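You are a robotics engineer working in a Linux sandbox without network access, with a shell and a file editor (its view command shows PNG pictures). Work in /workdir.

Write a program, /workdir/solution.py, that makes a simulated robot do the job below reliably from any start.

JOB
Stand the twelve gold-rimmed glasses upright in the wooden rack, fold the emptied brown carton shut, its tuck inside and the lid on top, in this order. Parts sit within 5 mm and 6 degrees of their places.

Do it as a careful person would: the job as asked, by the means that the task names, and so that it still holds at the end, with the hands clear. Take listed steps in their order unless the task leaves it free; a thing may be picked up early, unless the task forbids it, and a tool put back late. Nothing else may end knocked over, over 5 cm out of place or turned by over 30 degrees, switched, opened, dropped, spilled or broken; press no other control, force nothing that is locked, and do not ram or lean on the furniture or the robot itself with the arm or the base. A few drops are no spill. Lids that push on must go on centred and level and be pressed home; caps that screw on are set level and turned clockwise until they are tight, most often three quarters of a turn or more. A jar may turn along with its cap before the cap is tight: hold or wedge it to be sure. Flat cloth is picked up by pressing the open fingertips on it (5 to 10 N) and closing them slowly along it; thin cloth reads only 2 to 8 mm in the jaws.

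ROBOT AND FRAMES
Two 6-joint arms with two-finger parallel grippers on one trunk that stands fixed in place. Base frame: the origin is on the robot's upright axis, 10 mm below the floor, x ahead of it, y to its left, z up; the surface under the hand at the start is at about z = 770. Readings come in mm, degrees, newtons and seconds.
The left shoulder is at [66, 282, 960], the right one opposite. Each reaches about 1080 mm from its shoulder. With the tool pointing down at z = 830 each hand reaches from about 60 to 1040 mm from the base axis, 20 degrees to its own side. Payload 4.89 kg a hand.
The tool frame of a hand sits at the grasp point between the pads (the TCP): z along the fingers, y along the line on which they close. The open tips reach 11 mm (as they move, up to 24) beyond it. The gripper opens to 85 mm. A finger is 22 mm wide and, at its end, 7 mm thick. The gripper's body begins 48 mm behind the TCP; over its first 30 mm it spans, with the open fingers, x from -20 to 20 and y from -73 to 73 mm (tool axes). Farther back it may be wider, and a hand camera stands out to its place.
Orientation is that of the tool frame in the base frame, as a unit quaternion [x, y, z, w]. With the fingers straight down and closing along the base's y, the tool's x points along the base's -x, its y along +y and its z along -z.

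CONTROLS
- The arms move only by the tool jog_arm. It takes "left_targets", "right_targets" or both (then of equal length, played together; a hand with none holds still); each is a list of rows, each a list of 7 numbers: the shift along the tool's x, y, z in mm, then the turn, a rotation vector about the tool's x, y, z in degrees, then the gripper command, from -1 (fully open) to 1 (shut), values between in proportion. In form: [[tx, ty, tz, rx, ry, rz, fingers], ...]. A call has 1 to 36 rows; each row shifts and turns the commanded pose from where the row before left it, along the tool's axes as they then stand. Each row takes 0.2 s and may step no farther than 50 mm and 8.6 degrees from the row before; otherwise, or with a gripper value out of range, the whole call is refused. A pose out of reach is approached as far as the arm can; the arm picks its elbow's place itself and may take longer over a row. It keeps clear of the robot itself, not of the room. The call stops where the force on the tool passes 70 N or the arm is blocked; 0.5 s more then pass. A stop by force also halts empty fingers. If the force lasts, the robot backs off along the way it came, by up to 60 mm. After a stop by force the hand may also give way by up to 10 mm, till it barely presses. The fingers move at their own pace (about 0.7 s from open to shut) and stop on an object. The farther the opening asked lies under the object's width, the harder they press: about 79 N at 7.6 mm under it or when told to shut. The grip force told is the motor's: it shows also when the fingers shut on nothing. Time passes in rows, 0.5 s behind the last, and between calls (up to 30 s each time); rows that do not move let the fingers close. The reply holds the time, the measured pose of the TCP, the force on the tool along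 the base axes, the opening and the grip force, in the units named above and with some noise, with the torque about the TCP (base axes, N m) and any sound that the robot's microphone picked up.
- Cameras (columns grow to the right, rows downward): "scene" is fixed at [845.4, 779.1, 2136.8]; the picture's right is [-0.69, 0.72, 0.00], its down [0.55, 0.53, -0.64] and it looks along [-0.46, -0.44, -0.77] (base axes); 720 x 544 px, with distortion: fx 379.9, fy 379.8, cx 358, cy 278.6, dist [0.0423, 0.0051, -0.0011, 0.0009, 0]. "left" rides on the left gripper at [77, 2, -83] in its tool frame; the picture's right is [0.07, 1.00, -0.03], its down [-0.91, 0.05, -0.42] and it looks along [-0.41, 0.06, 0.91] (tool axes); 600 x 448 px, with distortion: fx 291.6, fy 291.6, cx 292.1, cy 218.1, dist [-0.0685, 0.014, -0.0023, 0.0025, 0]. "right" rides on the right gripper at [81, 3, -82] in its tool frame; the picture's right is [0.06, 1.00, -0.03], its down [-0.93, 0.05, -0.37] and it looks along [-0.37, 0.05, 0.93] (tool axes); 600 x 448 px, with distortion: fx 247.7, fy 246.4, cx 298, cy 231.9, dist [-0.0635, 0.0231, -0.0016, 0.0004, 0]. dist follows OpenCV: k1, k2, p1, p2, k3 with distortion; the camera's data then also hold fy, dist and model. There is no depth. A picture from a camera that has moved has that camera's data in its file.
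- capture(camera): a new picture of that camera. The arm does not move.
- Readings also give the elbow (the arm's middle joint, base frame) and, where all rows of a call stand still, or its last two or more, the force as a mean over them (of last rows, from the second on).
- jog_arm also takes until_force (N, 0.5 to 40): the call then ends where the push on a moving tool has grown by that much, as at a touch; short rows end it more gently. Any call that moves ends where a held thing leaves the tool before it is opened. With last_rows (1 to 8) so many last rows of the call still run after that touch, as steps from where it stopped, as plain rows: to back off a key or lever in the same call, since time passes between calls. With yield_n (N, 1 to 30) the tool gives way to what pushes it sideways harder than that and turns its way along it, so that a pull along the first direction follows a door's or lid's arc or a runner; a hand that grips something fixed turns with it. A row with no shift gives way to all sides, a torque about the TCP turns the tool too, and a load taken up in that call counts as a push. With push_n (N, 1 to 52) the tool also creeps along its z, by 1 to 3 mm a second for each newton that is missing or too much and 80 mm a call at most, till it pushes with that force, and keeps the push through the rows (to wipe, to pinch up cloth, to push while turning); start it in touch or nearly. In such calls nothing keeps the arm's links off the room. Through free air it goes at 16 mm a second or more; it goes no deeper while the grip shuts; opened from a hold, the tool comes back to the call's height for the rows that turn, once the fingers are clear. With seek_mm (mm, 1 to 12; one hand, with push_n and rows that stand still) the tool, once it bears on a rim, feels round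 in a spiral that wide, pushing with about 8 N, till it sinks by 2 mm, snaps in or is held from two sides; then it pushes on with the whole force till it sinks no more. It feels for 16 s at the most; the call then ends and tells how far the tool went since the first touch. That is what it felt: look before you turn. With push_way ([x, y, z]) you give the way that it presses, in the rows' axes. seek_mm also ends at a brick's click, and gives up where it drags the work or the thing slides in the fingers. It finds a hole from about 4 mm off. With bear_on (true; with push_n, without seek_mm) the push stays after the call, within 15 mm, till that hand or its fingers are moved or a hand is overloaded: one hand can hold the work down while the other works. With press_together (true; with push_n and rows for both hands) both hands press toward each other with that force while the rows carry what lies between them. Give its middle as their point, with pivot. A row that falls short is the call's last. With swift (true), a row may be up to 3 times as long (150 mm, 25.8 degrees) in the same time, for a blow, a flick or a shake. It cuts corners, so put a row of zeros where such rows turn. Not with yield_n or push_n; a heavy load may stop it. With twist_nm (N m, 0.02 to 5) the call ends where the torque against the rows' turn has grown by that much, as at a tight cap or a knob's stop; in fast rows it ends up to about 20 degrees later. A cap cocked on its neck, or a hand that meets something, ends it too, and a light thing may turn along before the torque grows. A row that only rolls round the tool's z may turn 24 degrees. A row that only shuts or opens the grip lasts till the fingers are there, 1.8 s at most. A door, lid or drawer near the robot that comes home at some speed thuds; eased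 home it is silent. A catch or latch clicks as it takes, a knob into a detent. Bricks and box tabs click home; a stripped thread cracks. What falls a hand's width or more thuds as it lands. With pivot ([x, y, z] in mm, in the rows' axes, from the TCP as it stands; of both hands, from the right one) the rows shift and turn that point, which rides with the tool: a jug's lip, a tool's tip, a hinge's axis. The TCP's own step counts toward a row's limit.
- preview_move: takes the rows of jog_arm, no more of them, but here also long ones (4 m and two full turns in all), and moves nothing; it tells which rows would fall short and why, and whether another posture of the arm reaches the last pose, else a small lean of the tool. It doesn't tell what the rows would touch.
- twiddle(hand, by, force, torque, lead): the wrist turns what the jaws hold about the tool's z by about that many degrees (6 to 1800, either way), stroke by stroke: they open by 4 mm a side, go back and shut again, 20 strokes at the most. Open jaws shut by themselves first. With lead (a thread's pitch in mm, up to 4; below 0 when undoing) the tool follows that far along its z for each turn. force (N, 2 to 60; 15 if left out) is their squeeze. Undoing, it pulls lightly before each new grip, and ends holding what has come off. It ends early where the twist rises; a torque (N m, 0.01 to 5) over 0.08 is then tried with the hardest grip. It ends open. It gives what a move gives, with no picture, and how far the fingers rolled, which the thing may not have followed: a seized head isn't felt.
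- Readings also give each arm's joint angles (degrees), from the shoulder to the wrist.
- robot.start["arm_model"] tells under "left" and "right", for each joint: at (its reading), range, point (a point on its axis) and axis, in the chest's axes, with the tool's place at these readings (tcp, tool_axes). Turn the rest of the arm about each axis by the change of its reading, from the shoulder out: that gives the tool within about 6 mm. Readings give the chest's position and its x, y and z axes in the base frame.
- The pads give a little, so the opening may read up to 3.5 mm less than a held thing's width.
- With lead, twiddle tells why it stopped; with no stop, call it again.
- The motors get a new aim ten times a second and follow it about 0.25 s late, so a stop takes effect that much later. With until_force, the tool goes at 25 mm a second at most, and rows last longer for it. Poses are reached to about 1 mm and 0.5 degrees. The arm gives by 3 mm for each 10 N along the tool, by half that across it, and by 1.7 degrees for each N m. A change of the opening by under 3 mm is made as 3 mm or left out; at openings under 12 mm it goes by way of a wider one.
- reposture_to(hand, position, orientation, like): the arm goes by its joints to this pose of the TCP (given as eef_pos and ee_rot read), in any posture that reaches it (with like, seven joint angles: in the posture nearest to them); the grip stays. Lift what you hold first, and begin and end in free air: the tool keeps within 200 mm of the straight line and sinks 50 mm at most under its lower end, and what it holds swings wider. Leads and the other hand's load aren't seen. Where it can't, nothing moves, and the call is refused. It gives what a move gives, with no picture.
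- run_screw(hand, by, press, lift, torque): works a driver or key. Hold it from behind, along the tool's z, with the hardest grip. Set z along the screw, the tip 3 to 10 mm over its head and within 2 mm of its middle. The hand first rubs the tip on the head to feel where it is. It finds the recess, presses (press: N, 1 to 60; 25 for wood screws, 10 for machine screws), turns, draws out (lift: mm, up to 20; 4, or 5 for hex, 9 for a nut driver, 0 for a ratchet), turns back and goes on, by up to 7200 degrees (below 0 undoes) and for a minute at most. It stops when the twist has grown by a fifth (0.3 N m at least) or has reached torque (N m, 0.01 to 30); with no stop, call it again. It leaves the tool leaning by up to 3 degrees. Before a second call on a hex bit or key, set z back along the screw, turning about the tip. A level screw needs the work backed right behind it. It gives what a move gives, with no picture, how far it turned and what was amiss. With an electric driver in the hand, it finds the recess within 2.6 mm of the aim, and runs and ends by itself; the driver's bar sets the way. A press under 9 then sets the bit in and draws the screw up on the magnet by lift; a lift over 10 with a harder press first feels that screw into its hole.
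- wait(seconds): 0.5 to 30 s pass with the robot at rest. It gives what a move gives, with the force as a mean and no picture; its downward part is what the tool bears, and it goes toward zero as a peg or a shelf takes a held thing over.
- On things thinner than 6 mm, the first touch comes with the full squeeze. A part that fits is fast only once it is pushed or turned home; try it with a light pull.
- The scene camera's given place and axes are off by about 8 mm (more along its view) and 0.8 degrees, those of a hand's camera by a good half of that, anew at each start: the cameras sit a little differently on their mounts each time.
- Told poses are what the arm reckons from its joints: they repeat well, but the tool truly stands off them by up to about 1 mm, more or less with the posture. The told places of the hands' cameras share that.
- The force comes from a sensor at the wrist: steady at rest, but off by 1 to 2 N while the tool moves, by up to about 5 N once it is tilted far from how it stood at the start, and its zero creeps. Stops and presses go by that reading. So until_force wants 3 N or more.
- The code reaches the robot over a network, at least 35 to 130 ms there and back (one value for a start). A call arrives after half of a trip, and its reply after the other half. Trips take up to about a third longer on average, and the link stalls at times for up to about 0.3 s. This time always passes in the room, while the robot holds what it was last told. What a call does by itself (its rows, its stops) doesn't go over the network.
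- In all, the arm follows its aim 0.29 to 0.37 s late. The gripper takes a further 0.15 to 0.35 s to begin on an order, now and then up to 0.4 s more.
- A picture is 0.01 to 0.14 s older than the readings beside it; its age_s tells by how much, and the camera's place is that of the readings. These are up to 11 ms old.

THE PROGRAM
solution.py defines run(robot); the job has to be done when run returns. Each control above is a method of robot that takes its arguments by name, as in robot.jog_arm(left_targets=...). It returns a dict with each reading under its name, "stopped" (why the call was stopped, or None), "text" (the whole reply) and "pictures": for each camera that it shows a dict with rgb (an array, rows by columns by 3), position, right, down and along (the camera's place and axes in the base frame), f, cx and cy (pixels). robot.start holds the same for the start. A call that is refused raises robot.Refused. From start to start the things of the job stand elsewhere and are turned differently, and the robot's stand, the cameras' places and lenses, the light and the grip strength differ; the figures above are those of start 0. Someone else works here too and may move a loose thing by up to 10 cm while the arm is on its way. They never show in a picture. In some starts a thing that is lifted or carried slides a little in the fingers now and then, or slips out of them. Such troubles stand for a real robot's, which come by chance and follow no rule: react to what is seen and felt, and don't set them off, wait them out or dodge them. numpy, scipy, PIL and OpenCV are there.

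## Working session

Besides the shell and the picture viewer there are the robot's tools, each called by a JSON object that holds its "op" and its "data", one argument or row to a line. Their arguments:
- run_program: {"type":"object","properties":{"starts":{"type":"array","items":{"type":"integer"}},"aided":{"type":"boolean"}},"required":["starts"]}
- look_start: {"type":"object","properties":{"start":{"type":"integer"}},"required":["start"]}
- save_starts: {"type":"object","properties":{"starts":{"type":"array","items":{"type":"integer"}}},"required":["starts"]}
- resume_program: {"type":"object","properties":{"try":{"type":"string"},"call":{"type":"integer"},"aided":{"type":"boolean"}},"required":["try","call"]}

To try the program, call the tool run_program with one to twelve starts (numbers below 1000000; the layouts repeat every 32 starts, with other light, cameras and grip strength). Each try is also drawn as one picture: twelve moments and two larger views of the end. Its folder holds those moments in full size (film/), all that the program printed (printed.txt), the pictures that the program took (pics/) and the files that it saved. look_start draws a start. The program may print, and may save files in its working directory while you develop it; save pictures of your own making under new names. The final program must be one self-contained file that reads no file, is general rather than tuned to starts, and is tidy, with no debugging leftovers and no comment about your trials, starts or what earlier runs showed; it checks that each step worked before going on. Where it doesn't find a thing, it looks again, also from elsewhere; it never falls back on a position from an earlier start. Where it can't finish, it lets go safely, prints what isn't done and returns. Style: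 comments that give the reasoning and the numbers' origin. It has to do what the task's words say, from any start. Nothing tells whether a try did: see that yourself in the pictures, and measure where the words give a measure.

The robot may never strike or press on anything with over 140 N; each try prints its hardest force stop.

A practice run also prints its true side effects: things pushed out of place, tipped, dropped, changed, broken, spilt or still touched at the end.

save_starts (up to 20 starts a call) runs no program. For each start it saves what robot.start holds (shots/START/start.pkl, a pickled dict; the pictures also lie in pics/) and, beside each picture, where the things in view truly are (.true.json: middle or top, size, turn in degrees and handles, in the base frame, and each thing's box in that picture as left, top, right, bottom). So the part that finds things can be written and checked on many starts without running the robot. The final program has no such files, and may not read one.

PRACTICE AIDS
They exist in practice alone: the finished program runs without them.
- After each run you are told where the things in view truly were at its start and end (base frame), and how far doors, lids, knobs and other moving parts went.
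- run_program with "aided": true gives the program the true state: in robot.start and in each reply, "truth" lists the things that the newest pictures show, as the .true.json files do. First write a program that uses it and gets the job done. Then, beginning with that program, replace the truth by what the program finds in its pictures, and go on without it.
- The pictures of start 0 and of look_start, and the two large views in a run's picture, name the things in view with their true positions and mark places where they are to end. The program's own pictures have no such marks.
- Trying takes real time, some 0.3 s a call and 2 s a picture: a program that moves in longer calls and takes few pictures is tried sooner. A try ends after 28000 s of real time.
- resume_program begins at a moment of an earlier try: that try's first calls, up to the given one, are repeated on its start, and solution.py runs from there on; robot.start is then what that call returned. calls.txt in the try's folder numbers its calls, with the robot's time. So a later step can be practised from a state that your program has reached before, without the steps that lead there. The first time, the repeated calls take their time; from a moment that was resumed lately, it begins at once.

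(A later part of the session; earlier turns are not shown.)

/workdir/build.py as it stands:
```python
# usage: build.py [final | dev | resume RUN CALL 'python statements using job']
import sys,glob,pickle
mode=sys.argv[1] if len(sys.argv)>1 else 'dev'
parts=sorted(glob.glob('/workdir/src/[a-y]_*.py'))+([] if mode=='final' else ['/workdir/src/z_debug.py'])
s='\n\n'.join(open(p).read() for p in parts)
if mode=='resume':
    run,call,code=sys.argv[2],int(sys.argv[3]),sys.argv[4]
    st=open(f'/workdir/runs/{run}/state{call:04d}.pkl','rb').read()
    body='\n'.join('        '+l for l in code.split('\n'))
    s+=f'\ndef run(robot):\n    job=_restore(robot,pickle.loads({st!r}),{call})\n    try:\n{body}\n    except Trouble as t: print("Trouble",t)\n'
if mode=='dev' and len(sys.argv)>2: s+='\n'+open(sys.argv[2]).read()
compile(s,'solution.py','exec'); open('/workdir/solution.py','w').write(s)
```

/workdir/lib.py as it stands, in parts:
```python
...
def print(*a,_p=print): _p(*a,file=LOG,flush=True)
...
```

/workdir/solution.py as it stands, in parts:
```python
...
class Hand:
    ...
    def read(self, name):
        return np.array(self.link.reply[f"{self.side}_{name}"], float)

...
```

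{"op": "resume_program", "data": {
  "try": "105_start113",
  "call": 770,
  "aided": true
}}

```text
start 113: the program ran to its end; ended at 1913 s after 50 calls; force stops 0; side effects: none; picture: runs/106_start113/film.png
truly, at the start (base frame, mm): wooden glass rack middle [782.0, -139.0, 770.0], turned -96.0 degrees; gold-rimmed shot glass middle [888.0, 232.0, 796.0], turned -81.0 degrees; gold-rimmed shot glass middle [897.0, 179.0, 796.0], turned -81.0 degrees; gold-rimmed shot glass middle [905.0, 126.0, 796.0], turned -81.0 degrees; gold-rimmed shot glass middle [913.0, 73.0, 796.0], turned -81.0 degrees; gold-rimmed shot glass middle [834.0, 224.0, 796.0], turned -81.0 degrees; gold-rimmed shot glass middle [842.0, 171.0, 796.0], turned -81.0 degrees; gold-rimmed shot glass middle [850.0, 118.0, 796.0], turned -81.0 degrees; gold-rimmed shot glass middle [859.0, 65.0, 796.0], turned -81.0 degrees; gold-rimmed shot glass middle [780.0, 215.0, 796.0], turned -81.0 degrees; gold-rimmed shot glass middle [788.0, 162.0, 796.0], turned -81.0 degrees; gold-rimmed shot glass middle [796.0, 109.0, 796.0], turned -81.0 degrees; gold-rimmed shot glass middle [804.0, 56.0, 796.0], turned -81.0 degrees; brown carton middle [846.0, 144.0, 794.0], turned -81.0 degrees; kitchen scale tare button middle [697.0, 421.0, 780.0], slid to -0.0 (shut 0.0, open 2.0); kitchen scale middle [789.0, 464.0, 769.0], turned -98.0 degrees
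truly, at the end (base frame, mm): wooden glass rack middle [626.0, 81.0, 844.0], turned 9.0 degrees; gold-rimmed shot glass middle [519.0, 129.0, 875.0], turned 24.0 degrees; gold-rimmed shot glass middle [733.0, 33.0, 876.0], turned 151.0 degrees; gold-rimmed shot glass middle [540.0, 1.0, 875.0], turned 26.0 degrees; gold-rimmed shot glass middle [668.0, 23.0, 876.0], turned 153.0 degrees; gold-rimmed shot glass middle [722.0, 96.0, 876.0], turned 40.0 degrees; gold-rimmed shot glass middle [657.0, 85.0, 876.0], turned 159.0 degrees; gold-rimmed shot glass middle [594.0, 76.0, 875.0], turned 136.0 degrees; gold-rimmed shot glass middle [584.0, 139.0, 876.0], turned 12.0 degrees; gold-rimmed shot glass middle [531.0, 64.0, 875.0], turned 32.0 degrees; gold-rimmed shot glass middle [709.0, 160.0, 876.0], turned -45.0 degrees; gold-rimmed shot glass middle [605.0, 12.0, 875.0], turned 24.0 degrees; gold-rimmed shot glass middle [648.0, 149.0, 876.0], turned 146.0 degrees; brown carton middle [643.0, 126.0, 794.0], turned -81.0 degrees; brown carton top flap middle [586.0, 117.0, 831.0], turned to -0.0 degrees (shut 0.0, open 100.0); brown carton front wall middle [559.0, 113.0, 797.0], turned to 0.4 degrees (shut 0.0, open 90.0)
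truly, parts that move: kitchen scale tare button slides from 0 (shut) to 2 (open) mm: -0 at the start, -0 to -0 on the way, -0 at the end; brown carton slotted tuck turns from 0 (shut) to 80 (open) degrees: 40 at the start, -1 to 40 on the way, 0.8 at the end; brown carton top flap turns from 0 (shut) to 100 (open) degrees: 87.1 at the start, -0 to 91.3 on the way, -0 at the end; brown carton lid turns from 0 (shut) to 100 (open) degrees: 60 at the start, -0 to 60.8 on the way, -0 at the end; brown carton front wall turns from 0 (shut) to 90 (open) degrees: 90 at the start, 0.4 to 90 on the way, 0.4 at the end; brown carton back wall turns from 0 (shut) to 90 (open) degrees: 40.2 at the start, 40.2 to 43.2 on the way, 43.2 at the end
[]
```

View /workdir/runs/105_start109/film.png

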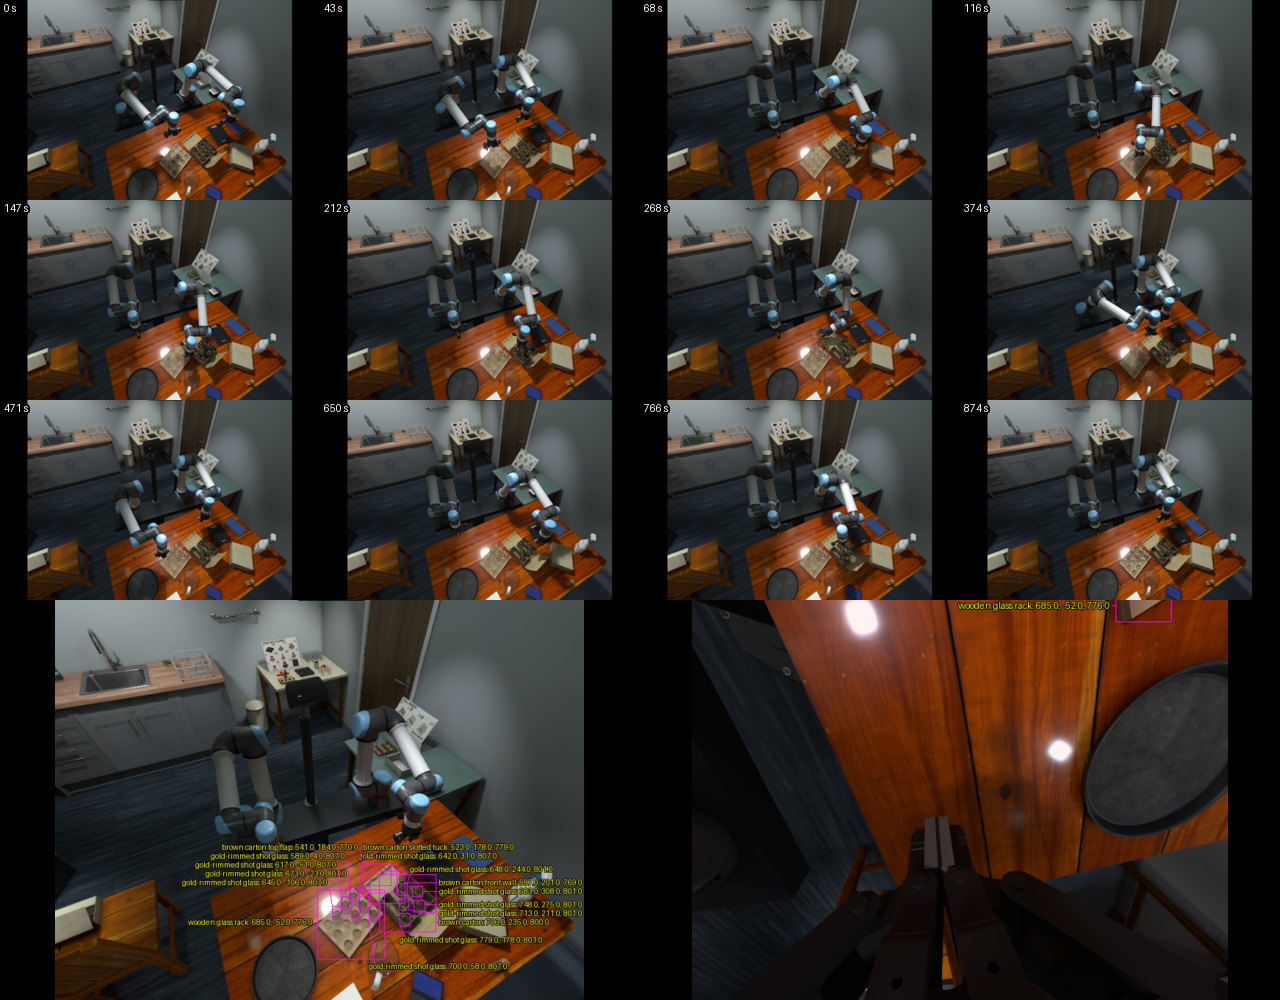

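```bash
cd /workdir && python3 build.py final && cp -r src src_106 && wc solution.py && awk 'length>120' solution.py | wc -l && grep -n "truth\|open(\|pickle" solution.py; python3 - <<'EOF'
import ast,re
s=open('/workdir/solution.py').read()
t=ast.parse(s)
names=[n.name for n in ast.walk(t) if isinstance(n,(ast.FunctionDef,ast.ClassDef))]
for n in t.body:
    if isinstance(n,ast.Assign):
        names+= [x.id for tg in n.targets for x in ast.walk(tg) if isinstance(x,ast.Name)]
print([n for n in names if len(re.findall(r'\b'+n+r'\b',s))<2])
EOF
```

```text
 1556  9675 76573 solution.py
0
['rx', 'run']
```

{"op": "run_program", "data": {
  "starts": [128,131,134,137,140,143,146,149,150,154,156,159]
}}

```text
start 128: the program ran to its end; ended at 943 s after 394 calls; force stops 0; side effects: none; picture: runs/107_start128/film.png
truly, at the start (base frame, mm): wooden glass rack middle [694.0, -105.0, 778.0], turned -74.0 degrees; gold-rimmed shot glass middle [853.0, 236.0, 803.0], turned -93.0 degrees; gold-rimmed shot glass middle [850.0, 185.0, 803.0], turned -93.0 degrees; gold-rimmed shot glass middle [848.0, 134.0, 803.0], turned -93.0 degrees; gold-rimmed shot glass middle [845.0, 83.0, 803.0], turned -93.0 degrees; gold-rimmed shot glass middle [800.0, 239.0, 803.0], turned -93.0 degrees; gold-rimmed shot glass middle [798.0, 188.0, 803.0], turned -93.0 degrees; gold-rimmed shot glass middle [795.0, 137.0, 803.0], turned -93.0 degrees; gold-rimmed shot glass middle [792.0, 85.0, 803.0], turned -93.0 degrees; gold-rimmed shot glass middle [747.0, 242.0, 803.0], turned -93.0 degrees; gold-rimmed shot glass middle [745.0, 191.0, 803.0], turned -93.0 degrees; gold-rimmed shot glass middle [742.0, 139.0, 803.0], turned -93.0 degrees; gold-rimmed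 shot glass middle [739.0, 88.0, 803.0], turned -93.0 degrees; brown carton middle [796.0, 162.0, 802.0], turned -93.0 degrees; brown carton slotted tuck middle [604.0, 172.0, 782.0], turned to 40.0 degrees (shut 0.0, open 80.0); brown carton top flap middle [623.0, 171.0, 773.0], turned to 87.1 degrees (shut 0.0, open 100.0)
truly, at the end (base frame, mm): wooden glass rack middle [613.0, 125.0, 849.0], turned 0.0 degrees; gold-rimmed shot glass middle [644.0, 64.0, 880.0], turned -20.0 degrees; gold-rimmed shot glass middle [705.0, 65.0, 880.0], turned 141.0 degrees; gold-rimmed shot glass middle [642.0, 125.0, 880.0], turned -1.0 degrees; gold-rimmed shot glass middle [707.0, 124.0, 880.0], turned 141.0 degrees; gold-rimmed shot glass middle [582.0, 125.0, 880.0], turned 156.0 degrees; gold-rimmed shot glass middle [520.0, 188.0, 880.0], turned -19.0 degrees; gold-rimmed shot glass middle [706.0, 187.0, 880.0], turned 140.0 degrees; gold-rimmed shot glass middle [582.0, 63.0, 880.0], turned -20.0 degrees; gold-rimmed shot glass middle [520.0, 126.0, 880.0], turned -19.0 degrees; gold-rimmed shot glass middle [645.0, 187.0, 880.0], turned 142.0 degrees; gold-rimmed shot glass middle [522.0, 64.0, 880.0], turned -19.0 degrees; gold-rimmed shot glass middle [582.0, 189.0, 880.0], turned 139.0 degrees; brown carton middle [636.0, 166.0, 802.0], turned -91.0 degrees; brown carton top flap middle [580.0, 167.0, 837.0], turned to -0.0 degrees (shut 0.0, open 100.0); brown carton front wall middle [554.0, 167.0, 804.0], turned to 0.4 degrees (shut 0.0, open 90.0)
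truly, parts that move: brown carton slotted tuck turns from 0 (shut) to 80 (open) degrees: 40 at the start, 0.6 to 40.1 on the way, 1.1 at the end; brown carton top flap turns from 0 (shut) to 100 (open) degrees: 87.1 at the start, -0 to 91.9 on the way, -0 at the end; brown carton lid turns from 0 (shut) to 100 (open) degrees: 60 at the start, -0 to 60.5 on the way, -0 at the end; kitchen scale tare button slides from 0 (shut) to 2 (open) mm: -0 at the start, -0 to -0 on the way, -0 at the end; brown carton front wall turns from 0 (shut) to 90 (open) degrees: 90 at the start, 0.4 to 90 on the way, 0.4 at the end; brown carton back wall turns from 0 (shut) to 90 (open) degrees: 40.1 at the start, 40.1 to 42.1 on the way, 42.1 at the end
Done.

start 131: the program ran to its end; ended at 942 s after 391 calls; force stops 0; side effects: none; picture: runs/107_start131/film.png
truly, at the start (base frame, mm): wooden glass rack middle [670.0, -179.0, 762.0], turned -96.0 degrees; gold-rimmed shot glass middle [841.0, 163.0, 789.0], turned -94.0 degrees; gold-rimmed shot glass middle [838.0, 108.0, 789.0], turned -94.0 degrees; gold-rimmed shot glass middle [834.0, 52.0, 789.0], turned -94.0 degrees; gold-rimmed shot glass middle [831.0, -3.0, 789.0], turned -94.0 degrees; gold-rimmed shot glass middle [784.0, 167.0, 789.0], turned -94.0 degrees; gold-rimmed shot glass middle [781.0, 111.0, 789.0], turned -94.0 degrees; gold-rimmed shot glass middle [777.0, 56.0, 789.0], turned -94.0 degrees; gold-rimmed shot glass middle [774.0, 0.0, 789.0], turned -94.0 degrees; gold-rimmed shot glass middle [727.0, 170.0, 789.0], turned -94.0 degrees; gold-rimmed shot glass middle [724.0, 115.0, 789.0], turned -94.0 degrees; gold-rimmed shot glass middle [720.0, 59.0, 789.0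], turned -94.0 degrees; gold-rimmed shot glass middle [717.0, 4.0, 789.0], turned -94.0 degrees; brown carton middle [779.0, 84.0, 787.0], turned -94.0 degrees; kitchen scale tare button middle [612.0, 327.0, 771.0], slid to -0.0 (shut 0.0, open 2.0); kitchen scale middle [683.0, 399.0, 761.0], turned -77.0 degrees
truly, at the end (base frame, mm): wooden glass rack middle [576.0, 57.0, 838.0], turned 1.0 degrees; gold-rimmed shot glass middle [474.0, 122.0, 871.0], turned 4.0 degrees; gold-rimmed shot glass middle [678.0, -8.0, 872.0], turned 144.0 degrees; gold-rimmed shot glass middle [608.0, 57.0, 872.0], turned -5.0 degrees; gold-rimmed shot glass middle [677.0, 58.0, 872.0], turned 143.0 degrees; gold-rimmed shot glass middle [543.0, 58.0, 872.0], turned 137.0 degrees; gold-rimmed shot glass middle [611.0, -10.0, 872.0], turned 3.0 degrees; gold-rimmed shot glass middle [674.0, 127.0, 872.0], turned 140.0 degrees; gold-rimmed shot glass middle [475.0, 54.0, 871.0], turned 4.0 degrees; gold-rimmed shot glass middle [545.0, -11.0, 872.0], turned 4.0 degrees; gold-rimmed shot glass middle [608.0, 124.0, 872.0], turned 141.0 degrees; gold-rimmed shot glass middle [476.0, -12.0, 871.0], turned 5.0 degrees; gold-rimmed shot glass middle [541.0, 122.0, 872.0], turned 143.0 degrees; brown carton middle [597.0, 101.0, 787.0], turned -89.0 degrees; kitchen scale tare button middle [612.0, 327.0, 771.0], slid to -0.0 (shut 0.0, open 2.0); brown carton top flap middle [537.0, 100.0, 825.0], turned to -0.0 degrees (shut 0.0, open 100.0)
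truly, parts that move: kitchen scale tare button slides from 0 (shut) to 2 (open) mm: -0 at the start, -0 to -0 on the way, -0 at the end; brown carton lid turns from 0 (shut) to 100 (open) degrees: 60 at the start, -0 to 60.6 on the way, -0 at the end; brown carton front wall turns from 0 (shut) to 90 (open) degrees: 90 at the start, 90 to 90 on the way, 90 at the end; brown carton slotted tuck turns from 0 (shut) to 80 (open) degrees: 40 at the start, -1.9 to 40.2 on the way, -0.4 at the end; brown carton top flap turns from 0 (shut) to 100 (open) degrees: 87.1 at the start, -0 to 91.2 on the way, -0 at the end; brown carton back wall turns from 0 (shut) to 90 (open) degrees: 40.3 at the start, 40.3 to 42.4 on the way, 42.4 at the end
Done.

start 134: the program ran to its end; ended at 987 s after 416 calls; force stops 0; side effects: none; picture: runs/107_start134/film.png
truly, at the start (base frame, mm): wooden glass rack middle [711.0, -20.0, 761.0], turned -72.0 degrees; gold-rimmed shot glass middle [834.0, 348.0, 787.0], turned -94.0 degrees; gold-rimmed shot glass middle [830.0, 293.0, 787.0], turned -95.0 degrees; gold-rimmed shot glass middle [825.0, 238.0, 787.0], turned -94.0 degrees; gold-rimmed shot glass middle [821.0, 183.0, 787.0], turned -95.0 degrees; gold-rimmed shot glass middle [778.0, 352.0, 787.0], turned -95.0 degrees; gold-rimmed shot glass middle [773.0, 297.0, 787.0], turned -94.0 degrees; gold-rimmed shot glass middle [769.0, 242.0, 787.0], turned -95.0 degrees; gold-rimmed shot glass middle [765.0, 187.0, 787.0], turned -94.0 degrees; gold-rimmed shot glass middle [721.0, 356.0, 787.0], turned -94.0 degrees; gold-rimmed shot glass middle [717.0, 302.0, 787.0], turned -95.0 degrees; gold-rimmed shot glass middle [712.0, 247.0, 787.0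], turned -94.0 degrees; gold-rimmed shot glass middle [708.0, 192.0, 787.0], turned -95.0 degrees; brown carton middle [771.0, 270.0, 786.0], turned -94.0 degrees; kitchen scale tare button middle [534.0, 527.0, 770.0], slid to -0.0 (shut 0.0, open 2.0); kitchen scale middle [632.0, 558.0, 760.0], turned -105.0 degrees
truly, at the end (base frame, mm): wooden glass rack middle [580.0, 228.0, 836.0], turned -1.0 degrees; gold-rimmed shot glass middle [614.0, 161.0, 869.0], turned -23.0 degrees; gold-rimmed shot glass middle [679.0, 161.0, 870.0], turned 141.0 degrees; gold-rimmed shot glass middle [614.0, 227.0, 869.0], turned -4.0 degrees; gold-rimmed shot glass middle [680.0, 228.0, 870.0], turned 139.0 degrees; gold-rimmed shot glass middle [548.0, 229.0, 869.0], turned 164.0 degrees; gold-rimmed shot glass middle [483.0, 296.0, 869.0], turned -24.0 degrees; gold-rimmed shot glass middle [681.0, 294.0, 870.0], turned 140.0 degrees; gold-rimmed shot glass middle [547.0, 161.0, 869.0], turned -23.0 degrees; gold-rimmed shot glass middle [482.0, 228.0, 869.0], turned -23.0 degrees; gold-rimmed shot glass middle [615.0, 293.0, 869.0], turned 140.0 degrees; gold-rimmed shot glass middle [480.0, 162.0, 869.0], turned -24.0 degrees; gold-rimmed shot glass middle [549.0, 294.0, 869.0], turned 139.0 degrees; brown carton middle [604.0, 270.0, 786.0], turned -91.0 degrees; brown carton top flap middle [545.0, 271.0, 824.0], turned to -0.0 degrees (shut 0.0, open 100.0); brown carton front wall middle [517.0, 271.0, 788.0], turned to 0.4 degrees (shut 0.0, open 90.0)
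truly, parts that move: kitchen scale tare button slides from 0 (shut) to 2 (open) mm: -0 at the start, -0 to -0 on the way, -0 at the end; brown carton lid turns from 0 (shut) to 100 (open) degrees: 60 at the start, -0 to 60.6 on the way, -0 at the end; brown carton slotted tuck turns from 0 (shut) to 80 (open) degrees: 40 at the start, -1.3 to 40.2 on the way, -0.5 at the end; brown carton top flap turns from 0 (shut) to 100 (open) degrees: 87.1 at the start, -0 to 91.1 on the way, -0 at the end; brown carton back wall turns from 0 (shut) to 90 (open) degrees: 40.2 at the start, 40.2 to 42.3 on the way, 42.3 at the end; brown carton front wall turns from 0 (shut) to 90 (open) degrees: 90 at the start, 0.4 to 90 on the way, 0.4 at the end
Trouble: a glass is not where it was
Done.

start 137: the program ran to its end; ended at 931 s after 390 calls; force stops 0; side effects: none; picture: runs/107_start137/film.png
truly, at the start (base frame, mm): wooden glass rack middle [593.0, -119.0, 769.0], turned -89.0 degrees; gold-rimmed shot glass middle [724.0, 232.0, 793.0], turned -89.0 degrees; gold-rimmed shot glass middle [725.0, 182.0, 793.0], turned -89.0 degrees; gold-rimmed shot glass middle [726.0, 131.0, 793.0], turned -89.0 degrees; gold-rimmed shot glass middle [728.0, 81.0, 793.0], turned -89.0 degrees; gold-rimmed shot glass middle [672.0, 231.0, 793.0], turned -89.0 degrees; gold-rimmed shot glass middle [673.0, 180.0, 793.0], turned -89.0 degrees; gold-rimmed shot glass middle [675.0, 130.0, 793.0], turned -89.0 degrees; gold-rimmed shot glass middle [676.0, 80.0, 793.0], turned -89.0 degrees; gold-rimmed shot glass middle [620.0, 229.0, 793.0], turned -89.0 degrees; gold-rimmed shot glass middle [622.0, 179.0, 793.0], turned -89.0 degrees; gold-rimmed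 shot glass middle [623.0, 129.0, 793.0], turned -89.0 degrees; gold-rimmed shot glass middle [624.0, 79.0, 793.0], turned -89.0 degrees; brown carton middle [674.0, 155.0, 792.0], turned -89.0 degrees; spare carton top flap middle [794.0, 431.0, 827.0], turned to -0.0 degrees (shut 0.0, open 100.0); spare carton front wall middle [768.0, 428.0, 795.0], turned to -0.0 degrees (shut 0.0, open 90.0)
truly, at the end (base frame, mm): wooden glass rack middle [514.0, 90.0, 839.0], turned 2.0 degrees; gold-rimmed shot glass middle [421.0, 149.0, 868.0], turned 2.0 degrees; gold-rimmed shot glass middle [607.0, 32.0, 869.0], turned 141.0 degrees; gold-rimmed shot glass middle [547.0, 30.0, 869.0], turned 1.0 degrees; gold-rimmed shot glass middle [606.0, 92.0, 869.0], turned 141.0 degrees; gold-rimmed shot glass middle [482.0, 88.0, 869.0], turned 140.0 degrees; gold-rimmed shot glass middle [543.0, 90.0, 869.0], turned 1.0 degrees; gold-rimmed shot glass middle [602.0, 153.0, 869.0], turned 142.0 degrees; gold-rimmed shot glass middle [423.0, 87.0, 868.0], turned 2.0 degrees; gold-rimmed shot glass middle [485.0, 27.0, 868.0], turned 3.0 degrees; gold-rimmed shot glass middle [543.0, 150.0, 869.0], turned 142.0 degrees; gold-rimmed shot glass middle [425.0, 28.0, 868.0], turned 3.0 degrees; gold-rimmed shot glass middle [481.0, 148.0, 869.0], turned 141.0 degrees; brown carton middle [536.0, 131.0, 792.0], turned -88.0 degrees; kitchen scale tare button middle [505.0, 349.0, 780.0], slid to -0.0 (shut 0.0, open 2.0); brown carton top flap middle [482.0, 129.0, 827.0], turned to -0.0 degrees (shut 0.0, open 100.0)
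truly, parts that move: spare carton top flap turns from 0 (shut) to 100 (open) degrees: -0 at the start, -0 to -0 on the way, -0 at the end; spare carton front wall turns from 0 (shut) to 90 (open) degrees: -0 at the start, -0 to -0 on the way, -0 at the end; brown carton lid turns from 0 (shut) to 100 (open) degrees: 60 at the start, -0 to 60.4 on the way, -0 at the end; kitchen scale tare button slides from 0 (shut) to 2 (open) mm: -0 at the start, -0 to -0 on the way, -0 at the end; brown carton front wall turns from 0 (shut) to 90 (open) degrees: 90 at the start, 90 to 90 on the way, 90 at the end; brown carton back wall turns from 0 (shut) to 90 (open) degrees: 40.1 at the start, 40.1 to 41.8 on the way, 41.8 at the end; brown carton slotted tuck turns from 0 (shut) to 80 (open) degrees: 40 at the start, -1.3 to 40.1 on the way, 0 at the end; brown carton top flap turns from 0 (shut) to 100 (open) degrees: 87.3 at the start, -0 to 91.2 on the way, -0 at the end
Done.

start 140: the program ran to its end; ended at 926 s after 394 calls; force stops 0; side effects: none; picture: runs/107_start140/film.png
truly, at the start (base frame, mm): wooden glass rack middle [707.0, -47.0, 775.0], turned -91.0 degrees; gold-rimmed shot glass middle [843.0, 309.0, 802.0], turned -90.0 degrees; gold-rimmed shot glass middle [844.0, 253.0, 802.0], turned -90.0 degrees; gold-rimmed shot glass middle [844.0, 198.0, 802.0], turned -90.0 degrees; gold-rimmed shot glass middle [844.0, 143.0, 802.0], turned -90.0 degrees; gold-rimmed shot glass middle [786.0, 308.0, 802.0], turned -90.0 degrees; gold-rimmed shot glass middle [787.0, 253.0, 802.0], turned -90.0 degrees; gold-rimmed shot glass middle [787.0, 198.0, 802.0], turned -90.0 degrees; gold-rimmed shot glass middle [787.0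, 142.0, 802.0], turned -90.0 degrees; gold-rimmed shot glass middle [729.0, 308.0, 802.0], turned -90.0 degrees; gold-rimmed shot glass middle [730.0, 253.0, 802.0], turned -90.0 degrees; gold-rimmed shot glass middle [730.0, 197.0, 802.0], turned -90.0 degrees; gold-rimmed shot glass middle [730.0, 142.0, 802.0], turned -90.0 degrees; brown carton middle [787.0, 225.0, 801.0], turned -90.0 degrees; kitchen scale tare button middle [620.0, 475.0, 785.0], slid to -0.0 (shut 0.0, open 2.0); brown carton slotted tuck middle [579.0, 224.0, 779.0], turned to 40.0 degrees (shut 0.0, open 80.0)
truly, at the end (base frame, mm): wooden glass rack middle [606.0, 184.0, 851.0], turned 4.0 degrees; gold-rimmed shot glass middle [502.0, 244.0, 884.0], turned 4.0 degrees; gold-rimmed shot glass middle [711.0, 122.0, 885.0], turned 143.0 degrees; gold-rimmed shot glass middle [639.0, 185.0, 885.0], turned 1.0 degrees; gold-rimmed shot glass middle [706.0, 190.0, 885.0], turned 144.0 degrees; gold-rimmed shot glass middle [572.0, 182.0, 885.0], turned 139.0 degrees; gold-rimmed shot glass middle [643.0, 120.0, 885.0], turned 5.0 degrees; gold-rimmed shot glass middle [702.0, 256.0, 885.0], turned 143.0 degrees; gold-rimmed shot glass middle [505.0, 178.0, 884.0], turned 5.0 degrees; gold-rimmed shot glass middle [577.0, 116.0, 884.0], turned 5.0 degrees; gold-rimmed shot glass middle [636.0, 250.0, 885.0], turned 143.0 degrees; gold-rimmed shot glass middle [510.0, 111.0, 884.0], turned 4.0 degrees; gold-rimmed shot glass middle [571.0, 247.0, 885.0], turned 143.0 degrees; brown carton middle [627.0, 227.0, 801.0], turned -87.0 degrees; brown carton top flap middle [568.0, 223.0, 839.0], turned to -0.0 degrees (shut 0.0, open 100.0); brown carton front wall middle [540.0, 222.0, 803.0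], turned to 0.4 degrees (shut 0.0, open 90.0)
truly, parts that move: kitchen scale tare button slides from 0 (shut) to 2 (open) mm: -0 at the start, -0 to -0 on the way, -0 at the end; brown carton slotted tuck turns from 0 (shut) to 80 (open) degrees: 40 at the start, 0.7 to 40.2 on the way, 1.3 at the end; brown carton lid turns from 0 (shut) to 100 (open) degrees: 60 at the start, -0 to 60.6 on the way, -0 at the end; brown carton top flap turns from 0 (shut) to 100 (open) degrees: 87.1 at the start, -0 to 91.4 on the way, -0 at the end; brown carton front wall turns from 0 (shut) to 90 (open) degrees: 90 at the start, 0.4 to 90 on the way, 0.4 at the end; brown carton back wall turns from 0 (shut) to 90 (open) degrees: 40.2 at the start, 40.2 to 42.2 on the way, 42.2 at the end
Done.

start 143: the program ran to its end; ended at 1291 s after 545 calls; force stops 0; side effects: none; picture: runs/107_start143/film.png
truly, at the start (base frame, mm): wooden glass rack middle [732.0, -131.0, 777.0], turned -104.0 degrees; gold-rimmed shot glass middle [924.0, 193.0, 804.0], turned -108.0 degrees; gold-rimmed shot glass middle [906.0, 141.0, 804.0], turned -108.0 degrees; gold-rimmed shot glass middle [889.0, 89.0, 804.0], turned -108.0 degrees; gold-rimmed shot glass middle [872.0, 36.0, 804.0], turned -108.0 degrees; gold-rimmed shot glass middle [870.0, 211.0, 804.0], turned -108.0 degrees; gold-rimmed shot glass middle [853.0, 159.0, 804.0], turned -108.0 degrees; gold-rimmed shot glass middle [835.0, 107.0, 804.0], turned -108.0 degrees; gold-rimmed shot glass middle [818.0, 54.0, 804.0], turned -108.0 degrees; gold-rimmed shot glass middle [816.0, 229.0, 804.0], turned -108.0 degrees; gold-rimmed shot glass middle [799.0, 177.0, 804.0], turned -108.0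 degrees; gold-rimmed shot glass middle [781.0, 124.0, 804.0], turned -108.0 degrees; gold-rimmed shot glass middle [764.0, 72.0, 804.0], turned -108.0 degrees; brown carton middle [844.0, 133.0, 802.0], turned -108.0 degrees; kitchen scale tare button middle [635.0, 456.0, 786.0], slid to -0.0 (shut 0.0, open 2.0); kitchen scale middle [736.0, 438.0, 776.0], turned -132.0 degrees
truly, at the end (base frame, mm): wooden glass rack middle [586.0, 115.0, 853.0], turned 0.0 degrees; gold-rimmed shot glass middle [685.0, 48.0, 886.0], turned -1.0 degrees; gold-rimmed shot glass middle [685.0, 115.0, 886.0], turned 140.0 degrees; gold-rimmed shot glass middle [620.0, 115.0, 886.0], turned -17.0 degrees; gold-rimmed shot glass middle [553.0, 114.0, 886.0], turned 125.0 degrees; gold-rimmed shot glass middle [684.0, 181.0, 886.0], turned 145.0 degrees; gold-rimmed shot glass middle [486.0, 114.0, 886.0], turned -2.0 degrees; gold-rimmed shot glass middle [619.0, 181.0, 886.0], turned 145.0 degrees; gold-rimmed shot glass middle [619.0, 48.0, 886.0], turned -1.0 degrees; gold-rimmed shot glass middle [553.0, 48.0, 886.0], turned -2.0 degrees; gold-rimmed shot glass middle [552.0, 181.0, 886.0], turned 140.0 degrees; gold-rimmed shot glass middle [487.0, 47.0, 886.0], turned -1.0 degrees; gold-rimmed shot glass middle [487.0, 181.0, 886.0], turned 140.0 degrees; brown carton middle [610.0, 158.0, 802.0], turned -90.0 degrees; brown carton top flap middle [550.0, 158.0, 840.0], turned to -0.0 degrees (shut 0.0, open 100.0); brown carton front wall middle [522.0, 158.0, 805.0], turned to 0.4 degrees (shut 0.0, open 90.0)
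truly, parts that move: kitchen scale tare button slides from 0 (shut) to 2 (open) mm: -0 at the start, -0 to -0 on the way, -0 at the end; brown carton slotted tuck turns from 0 (shut) to 80 (open) degrees: 40 at the start, -2.1 to 40 on the way, 0.3 at the end; brown carton top flap turns from 0 (shut) to 100 (open) degrees: 87.1 at the start, -0 to 91.1 on the way, -0 at the end; brown carton lid turns from 0 (shut) to 100 (open) degrees: 60 at the start, -0 to 60.8 on the way, -0 at the end; brown carton front wall turns from 0 (shut) to 90 (open) degrees: 90 at the start, 0.4 to 90 on the way, 0.4 at the end; brown carton back wall turns from 0 (shut) to 90 (open) degrees: 40.2 at the start, 40.2 to 43.3 on the way, 43.3 at the end; spare carton top flap turns from 0 (shut) to 100 (open) degrees: -0 at the start, -0 to -0 on the way, -0 at the end; spare carton front wall turns from 0 (shut) to 90 (open) degrees: -0 at the start, -0 to -0 on the way, -0 at the end
Trouble: stopped in row 7 (left hand): the held thing left the tool; the commanded pose is now the measured one
Trouble: stopped in row 8 (right hand): the held thing left the tool; the commanded pose is now the measured one
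Done.

start 146: the program ran to its end; ended at 994 s after 411 calls; force stops 0; side effects: none; picture: runs/107_start146/film.png
truly, at the start (base frame, mm): wooden glass rack middle [783.0, -129.0, 766.0], turned -65.0 degrees; gold-rimmed shot glass middle [922.0, 238.0, 790.0], turned -99.0 degrees; gold-rimmed shot glass middle [914.0, 187.0, 790.0], turned -99.0 degrees; gold-rimmed shot glass middle [905.0, 136.0, 790.0], turned -99.0 degrees; gold-rimmed shot glass middle [897.0, 85.0, 790.0], turned -99.0 degrees; gold-rimmed shot glass middle [869.0, 247.0, 790.0], turned -99.0 degrees; gold-rimmed shot glass middle [861.0, 196.0, 790.0], turned -99.0 degrees; gold-rimmed shot glass middle [852.0, 144.0, 790.0], turned -99.0 degrees; gold-rimmed shot glass middle [844.0, 93.0, 790.0], turned -99.0 degrees; gold-rimmed shot glass middle [817.0, 255.0, 790.0], turned -99.0 degrees; gold-rimmed shot glass middle [808.0, 204.0, 790.0], turned -99.0 degrees; gold-rimmed shot glass middle [800.0, 153.0, 790.0], turned -99.0 degrees; gold-rimmed shot glass middle [791.0, 102.0, 790.0], turned -99.0 degrees; brown carton middle [857.0, 170.0, 789.0], turned -99.0 degrees; kitchen scale tare button middle [725.0, 374.0, 776.0], slid to -0.0 (shut 0.0, open 2.0); kitchen scale middle [810.0, 430.0, 765.0], turned -89.0 degrees
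truly, at the end (base frame, mm): wooden glass rack middle [598.0, 115.0, 837.0], turned -1.0 degrees; gold-rimmed shot glass middle [627.0, 52.0, 868.0], turned -34.0 degrees; gold-rimmed shot glass middle [690.0, 52.0, 868.0], turned 140.0 degrees; gold-rimmed shot glass middle [629.0, 115.0, 868.0], turned -7.0 degrees; gold-rimmed shot glass middle [567.0, 114.0, 869.0], turned 167.0 degrees; gold-rimmed shot glass middle [693.0, 113.0, 868.0], turned 140.0 degrees; gold-rimmed shot glass middle [506.0, 179.0, 868.0], turned -34.0 degrees; gold-rimmed shot glass middle [569.0, 177.0, 868.0], turned 139.0 degrees; gold-rimmed shot glass middle [566.0, 54.0, 868.0], turned -33.0 degrees; gold-rimmed shot glass middle [505.0, 116.0, 868.0], turned -34.0 degrees; gold-rimmed shot glass middle [630.0, 176.0, 868.0], turned 140.0 degrees; gold-rimmed shot glass middle [505.0, 55.0, 869.0], turned -35.0 degrees; gold-rimmed shot glass middle [692.0, 176.0, 868.0], turned 138.0 degrees; brown carton middle [619.0, 156.0, 789.0], turned -91.0 degrees; brown carton top flap middle [564.0, 157.0, 825.0], turned to -0.0 degrees (shut 0.0, open 100.0); brown carton front wall middle [537.0, 157.0, 792.0], turned to 0.4 degrees (shut 0.0, open 90.0)
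truly, parts that move: kitchen scale tare button slides from 0 (shut) to 2 (open) mm: -0 at the start, -0 to -0 on the way, -0 at the end; brown carton slotted tuck turns from 0 (shut) to 80 (open) degrees: 40 at the start, -1.4 to 40 on the way, -1.3 at the end; brown carton top flap turns from 0 (shut) to 100 (open) degrees: 87.1 at the start, -0 to 91.2 on the way, -0 at the end; brown carton lid turns from 0 (shut) to 100 (open) degrees: 60 at the start, -0 to 60.6 on the way, -0 at the end; brown carton back wall turns from 0 (shut) to 90 (open) degrees: 40.1 at the start, 40.1 to 42.5 on the way, 42.5 at the end; brown carton front wall turns from 0 (shut) to 90 (open) degrees: 90 at the start, 0.4 to 90 on the way, 0.4 at the end
Done.

start 149: the program ran to its end; ended at 1074 s after 470 calls; force stops 0; side effects: none; picture: runs/107_start149/film.png
truly, at the start (base frame, mm): wooden glass rack middle [706.0, -91.0, 766.0], turned -98.0 degrees; gold-rimmed shot glass middle [810.0, 282.0, 792.0], turned -83.0 degrees; gold-rimmed shot glass middle [817.0, 229.0, 792.0], turned -83.0 degrees; gold-rimmed shot glass middle [824.0, 177.0, 792.0], turned -83.0 degrees; gold-rimmed shot glass middle [831.0, 124.0, 792.0], turned -83.0 degrees; gold-rimmed shot glass middle [756.0, 275.0, 792.0], turned -83.0 degrees; gold-rimmed shot glass middle [763.0, 222.0, 792.0], turned -83.0 degrees; gold-rimmed shot glass middle [770.0, 170.0, 792.0], turned -83.0 degrees; gold-rimmed shot glass middle [776.0, 117.0, 792.0], turned -83.0 degrees; gold-rimmed shot glass middle [702.0, 268.0, 792.0], turned -83.0 degrees; gold-rimmed shot glass middle [709.0, 215.0, 792.0], turned -83.0 degrees; gold-rimmed shot glass middle [715.0, 163.0,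 792.0], turned -83.0 degrees; gold-rimmed shot glass middle [722.0, 110.0, 792.0], turned -83.0 degrees; brown carton middle [766.0, 196.0, 791.0], turned -83.0 degrees; kitchen scale tare button middle [604.0, 446.0, 776.0], slid to -0.0 (shut 0.0, open 2.0); brown carton slotted tuck middle [568.0, 171.0, 769.0], turned to 40.0 degrees (shut 0.0, open 80.0)
truly, at the end (base frame, mm): wooden glass rack middle [615.0, 143.0, 839.0], turned 10.0 degrees; gold-rimmed shot glass middle [720.0, 96.0, 871.0], turned 25.0 degrees; gold-rimmed shot glass middle [709.0, 160.0, 871.0], turned 156.0 degrees; gold-rimmed shot glass middle [647.0, 148.0, 871.0], turned 5.0 degrees; gold-rimmed shot glass middle [583.0, 136.0, 871.0], turned 132.0 degrees; gold-rimmed shot glass middle [698.0, 221.0, 871.0], turned 154.0 degrees; gold-rimmed shot glass middle [656.0, 86.0, 871.0], turned 25.0 degrees; gold-rimmed shot glass middle [636.0, 212.0, 871.0], turned 152.0 degrees; gold-rimmed shot glass middle [521.0, 127.0, 871.0], turned 25.0 degrees; gold-rimmed shot glass middle [595.0, 74.0, 871.0], turned 26.0 degrees; gold-rimmed shot glass middle [574.0, 201.0, 871.0], turned 152.0 degrees; gold-rimmed shot glass middle [532.0, 63.0, 871.0], turned 25.0 degrees; gold-rimmed shot glass middle [511.0, 189.0, 871.0], turned 152.0 degrees; brown carton middle [631.0, 189.0, 791.0], turned -80.0 degrees; brown carton top flap middle [575.0, 179.0, 827.0], turned to -0.0 degrees (shut 0.0, open 100.0); brown carton front wall middle [548.0, 175.0, 793.0], turned to 0.4 degrees (shut 0.0, open 90.0)
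truly, parts that move: kitchen scale tare button slides from 0 (shut) to 2 (open) mm: -0 at the start, -0 to -0 on the way, -0 at the end; brown carton slotted tuck turns from 0 (shut) to 80 (open) degrees: 40 at the start, -1.9 to 40.2 on the way, 3.9 at the end; brown carton lid turns from 0 (shut) to 100 (open) degrees: 60 at the start, -0 to 60.5 on the way, -0 at the end; brown carton front wall turns from 0 (shut) to 90 (open) degrees: 90 at the start, 0.4 to 90 on the way, 0.4 at the end; brown carton top flap turns from 0 (shut) to 100 (open) degrees: 87.1 at the start, -0 to 91.4 on the way, -0 at the end; brown carton back wall turns from 0 (shut) to 90 (open) degrees: 40.2 at the start, 40.2 to 43.4 on the way, 43.4 at the end
Trouble: stopped in row 5 (left hand): the held thing left the tool; the commanded pose is now the measured one
Trouble: not all glasses stand in the rack
Done.

start 150: the program ran to its end; ended at 900 s after 390 calls; force stops 0; side effects: none; picture: runs/107_start150/film.png
truly, at the start (base frame, mm): wooden glass rack middle [715.0, -100.0, 763.0], turned -72.0 degrees; gold-rimmed shot glass middle [847.0, 243.0, 786.0], turned -87.0 degrees; gold-rimmed shot glass middle [850.0, 194.0, 786.0], turned -87.0 degrees; gold-rimmed shot glass middle [852.0, 144.0, 786.0], turned -87.0 degrees; gold-rimmed shot glass middle [854.0, 95.0, 786.0], turned -87.0 degrees; gold-rimmed shot glass middle [796.0, 241.0, 786.0], turned -87.0 degrees; gold-rimmed shot glass middle [799.0, 191.0, 786.0], turned -87.0 degrees; gold-rimmed shot glass middle [801.0, 142.0, 786.0], turned -87.0 degrees; gold-rimmed shot glass middle [803.0, 92.0, 786.0], turned -87.0 degrees; gold-rimmed shot glass middle [745.0, 238.0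, 786.0], turned -87.0 degrees; gold-rimmed shot glass middle [748.0, 189.0, 786.0], turned -87.0 degrees; gold-rimmed shot glass middle [750.0, 139.0, 786.0], turned -87.0 degrees; gold-rimmed shot glass middle [752.0, 90.0, 786.0], turned -87.0 degrees; brown carton middle [800.0, 167.0, 785.0], turned -87.0 degrees; kitchen scale tare button middle [596.0, 410.0, 773.0], slid to -0.0 (shut 0.0, open 2.0); brown carton slotted tuck middle [614.0, 158.0, 766.0], turned to 40.0 degrees (shut 0.0, open 80.0)
truly, at the end (base frame, mm): wooden glass rack middle [645.0, 113.0, 831.0], turned 7.0 degrees; gold-rimmed shot glass middle [682.0, 58.0, 861.0], turned -10.0 degrees; gold-rimmed shot glass middle [739.0, 64.0, 861.0], turned 146.0 degrees; gold-rimmed shot glass middle [673.0, 117.0, 861.0], turned 2.0 degrees; gold-rimmed shot glass middle [733.0, 125.0, 861.0], turned 147.0 degrees; gold-rimmed shot glass middle [614.0, 110.0, 860.0], turned 159.0 degrees; gold-rimmed shot glass middle [548.0, 163.0, 860.0], turned -9.0 degrees; gold-rimmed shot glass middle [729.0, 183.0, 861.0], turned 148.0 degrees; gold-rimmed shot glass middle [621.0, 51.0, 860.0], turned -10.0 degrees; gold-rimmed shot glass middle [554.0, 103.0, 860.0], turned -10.0 degrees; gold-rimmed shot glass middle [668.0, 175.0, 861.0], turned 146.0 degrees; gold-rimmed shot glass middle [561.0, 43.0, 860.0], turned -11.0 degrees; gold-rimmed shot glass middle [609.0, 169.0, 860.0], turned 146.0 degrees; brown carton middle [660.0, 156.0, 785.0], turned -84.0 degrees; brown carton top flap middle [606.0, 150.0, 819.0], turned to -0.0 degrees (shut 0.0, open 100.0); kitchen scale tare button middle [596.0, 410.0, 773.0], slid to -0.0 (shut 0.0, open 2.0)
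truly, parts that move: kitchen scale tare button slides from 0 (shut) to 2 (open) mm: -0 at the start, -0 to -0 on the way, -0 at the end; brown carton slotted tuck turns from 0 (shut) to 80 (open) degrees: 40 at the start, -1 to 40.1 on the way, 1.1 at the end; brown carton lid turns from 0 (shut) to 100 (open) degrees: 60 at the start, -0 to 60.4 on the way, -0 at the end; brown carton front wall turns from 0 (shut) to 90 (open) degrees: 90 at the start, 0.4 to 90 on the way, 0.4 at the end; brown carton top flap turns from 0 (shut) to 100 (open) degrees: 87 at the start, -0 to 91.5 on the way, -0 at the end; brown carton back wall turns from 0 (shut) to 90 (open) degrees: 40.1 at the start, 40.1 to 41.7 on the way, 41.7 at the end
Done.

start 154: the program ran to its end; ended at 936 s after 395 calls; force stops 0; side effects: none; picture: runs/107_start154/film.png
truly, at the start (base frame, mm): wooden glass rack middle [672.0, -36.0, 775.0], turned -97.0 degrees; gold-rimmed shot glass middle [775.0, 340.0, 801.0], turned -87.0 degrees; gold-rimmed shot glass middle [778.0, 286.0, 801.0], turned -87.0 degrees; gold-rimmed shot glass middle [781.0, 232.0, 801.0], turned -87.0 degrees; gold-rimmed shot glass middle [783.0, 178.0, 801.0], turned -87.0 degrees; gold-rimmed shot glass middle [720.0, 337.0, 801.0], turned -87.0 degrees; gold-rimmed shot glass middle [722.0, 283.0, 801.0], turned -87.0 degrees; gold-rimmed shot glass middle [725.0, 229.0, 801.0], turned -87.0 degrees; gold-rimmed shot glass middle [728.0, 175.0, 801.0], turned -87.0 degrees; gold-rimmed shot glass middle [664.0, 334.0, 801.0], turned -87.0 degrees; gold-rimmed shot glass middle [667.0, 280.0, 801.0], turned -87.0 degrees; gold-rimmed shot glass middle [670.0, 226.0, 801.0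], turned -87.0 degrees; gold-rimmed shot glass middle [672.0, 173.0, 801.0], turned -87.0 degrees; brown carton middle [724.0, 256.0, 800.0], turned -87.0 degrees; kitchen scale tare button middle [523.0, 449.0, 785.0], slid to -0.0 (shut 0.0, open 2.0); kitchen scale middle [594.0, 522.0, 775.0], turned -77.0 degrees
truly, at the end (base frame, mm): wooden glass rack middle [565.0, 192.0, 850.0], turned 3.0 degrees; gold-rimmed shot glass middle [665.0, 133.0, 882.0], turned 13.0 degrees; gold-rimmed shot glass middle [661.0, 199.0, 882.0], turned 143.0 degrees; gold-rimmed shot glass middle [595.0, 194.0, 882.0], turned 1.0 degrees; gold-rimmed shot glass middle [531.0, 190.0, 882.0], turned 138.0 degrees; gold-rimmed shot glass middle [659.0, 262.0, 882.0], turned 143.0 degrees; gold-rimmed shot glass middle [600.0, 129.0, 882.0], turned 14.0 degrees; gold-rimmed shot glass middle [591.0, 260.0, 882.0], turned 150.0 degrees; gold-rimmed shot glass middle [466.0, 187.0, 882.0], turned 14.0 degrees; gold-rimmed shot glass middle [535.0, 126.0, 882.0], turned 13.0 degrees; gold-rimmed shot glass middle [529.0, 256.0, 882.0], turned 145.0 degrees; gold-rimmed shot glass middle [471.0, 121.0, 882.0], turned 14.0 degrees; gold-rimmed shot glass middle [464.0, 251.0, 882.0], turned 147.0 degrees; brown carton middle [585.0, 236.0, 800.0], turned -87.0 degrees; brown carton top flap middle [527.0, 233.0, 837.0], turned to -0.0 degrees (shut 0.0, open 100.0); brown carton lid middle [605.0, 237.0, 839.0], turned to -0.0 degrees (shut 0.0, open 100.0)
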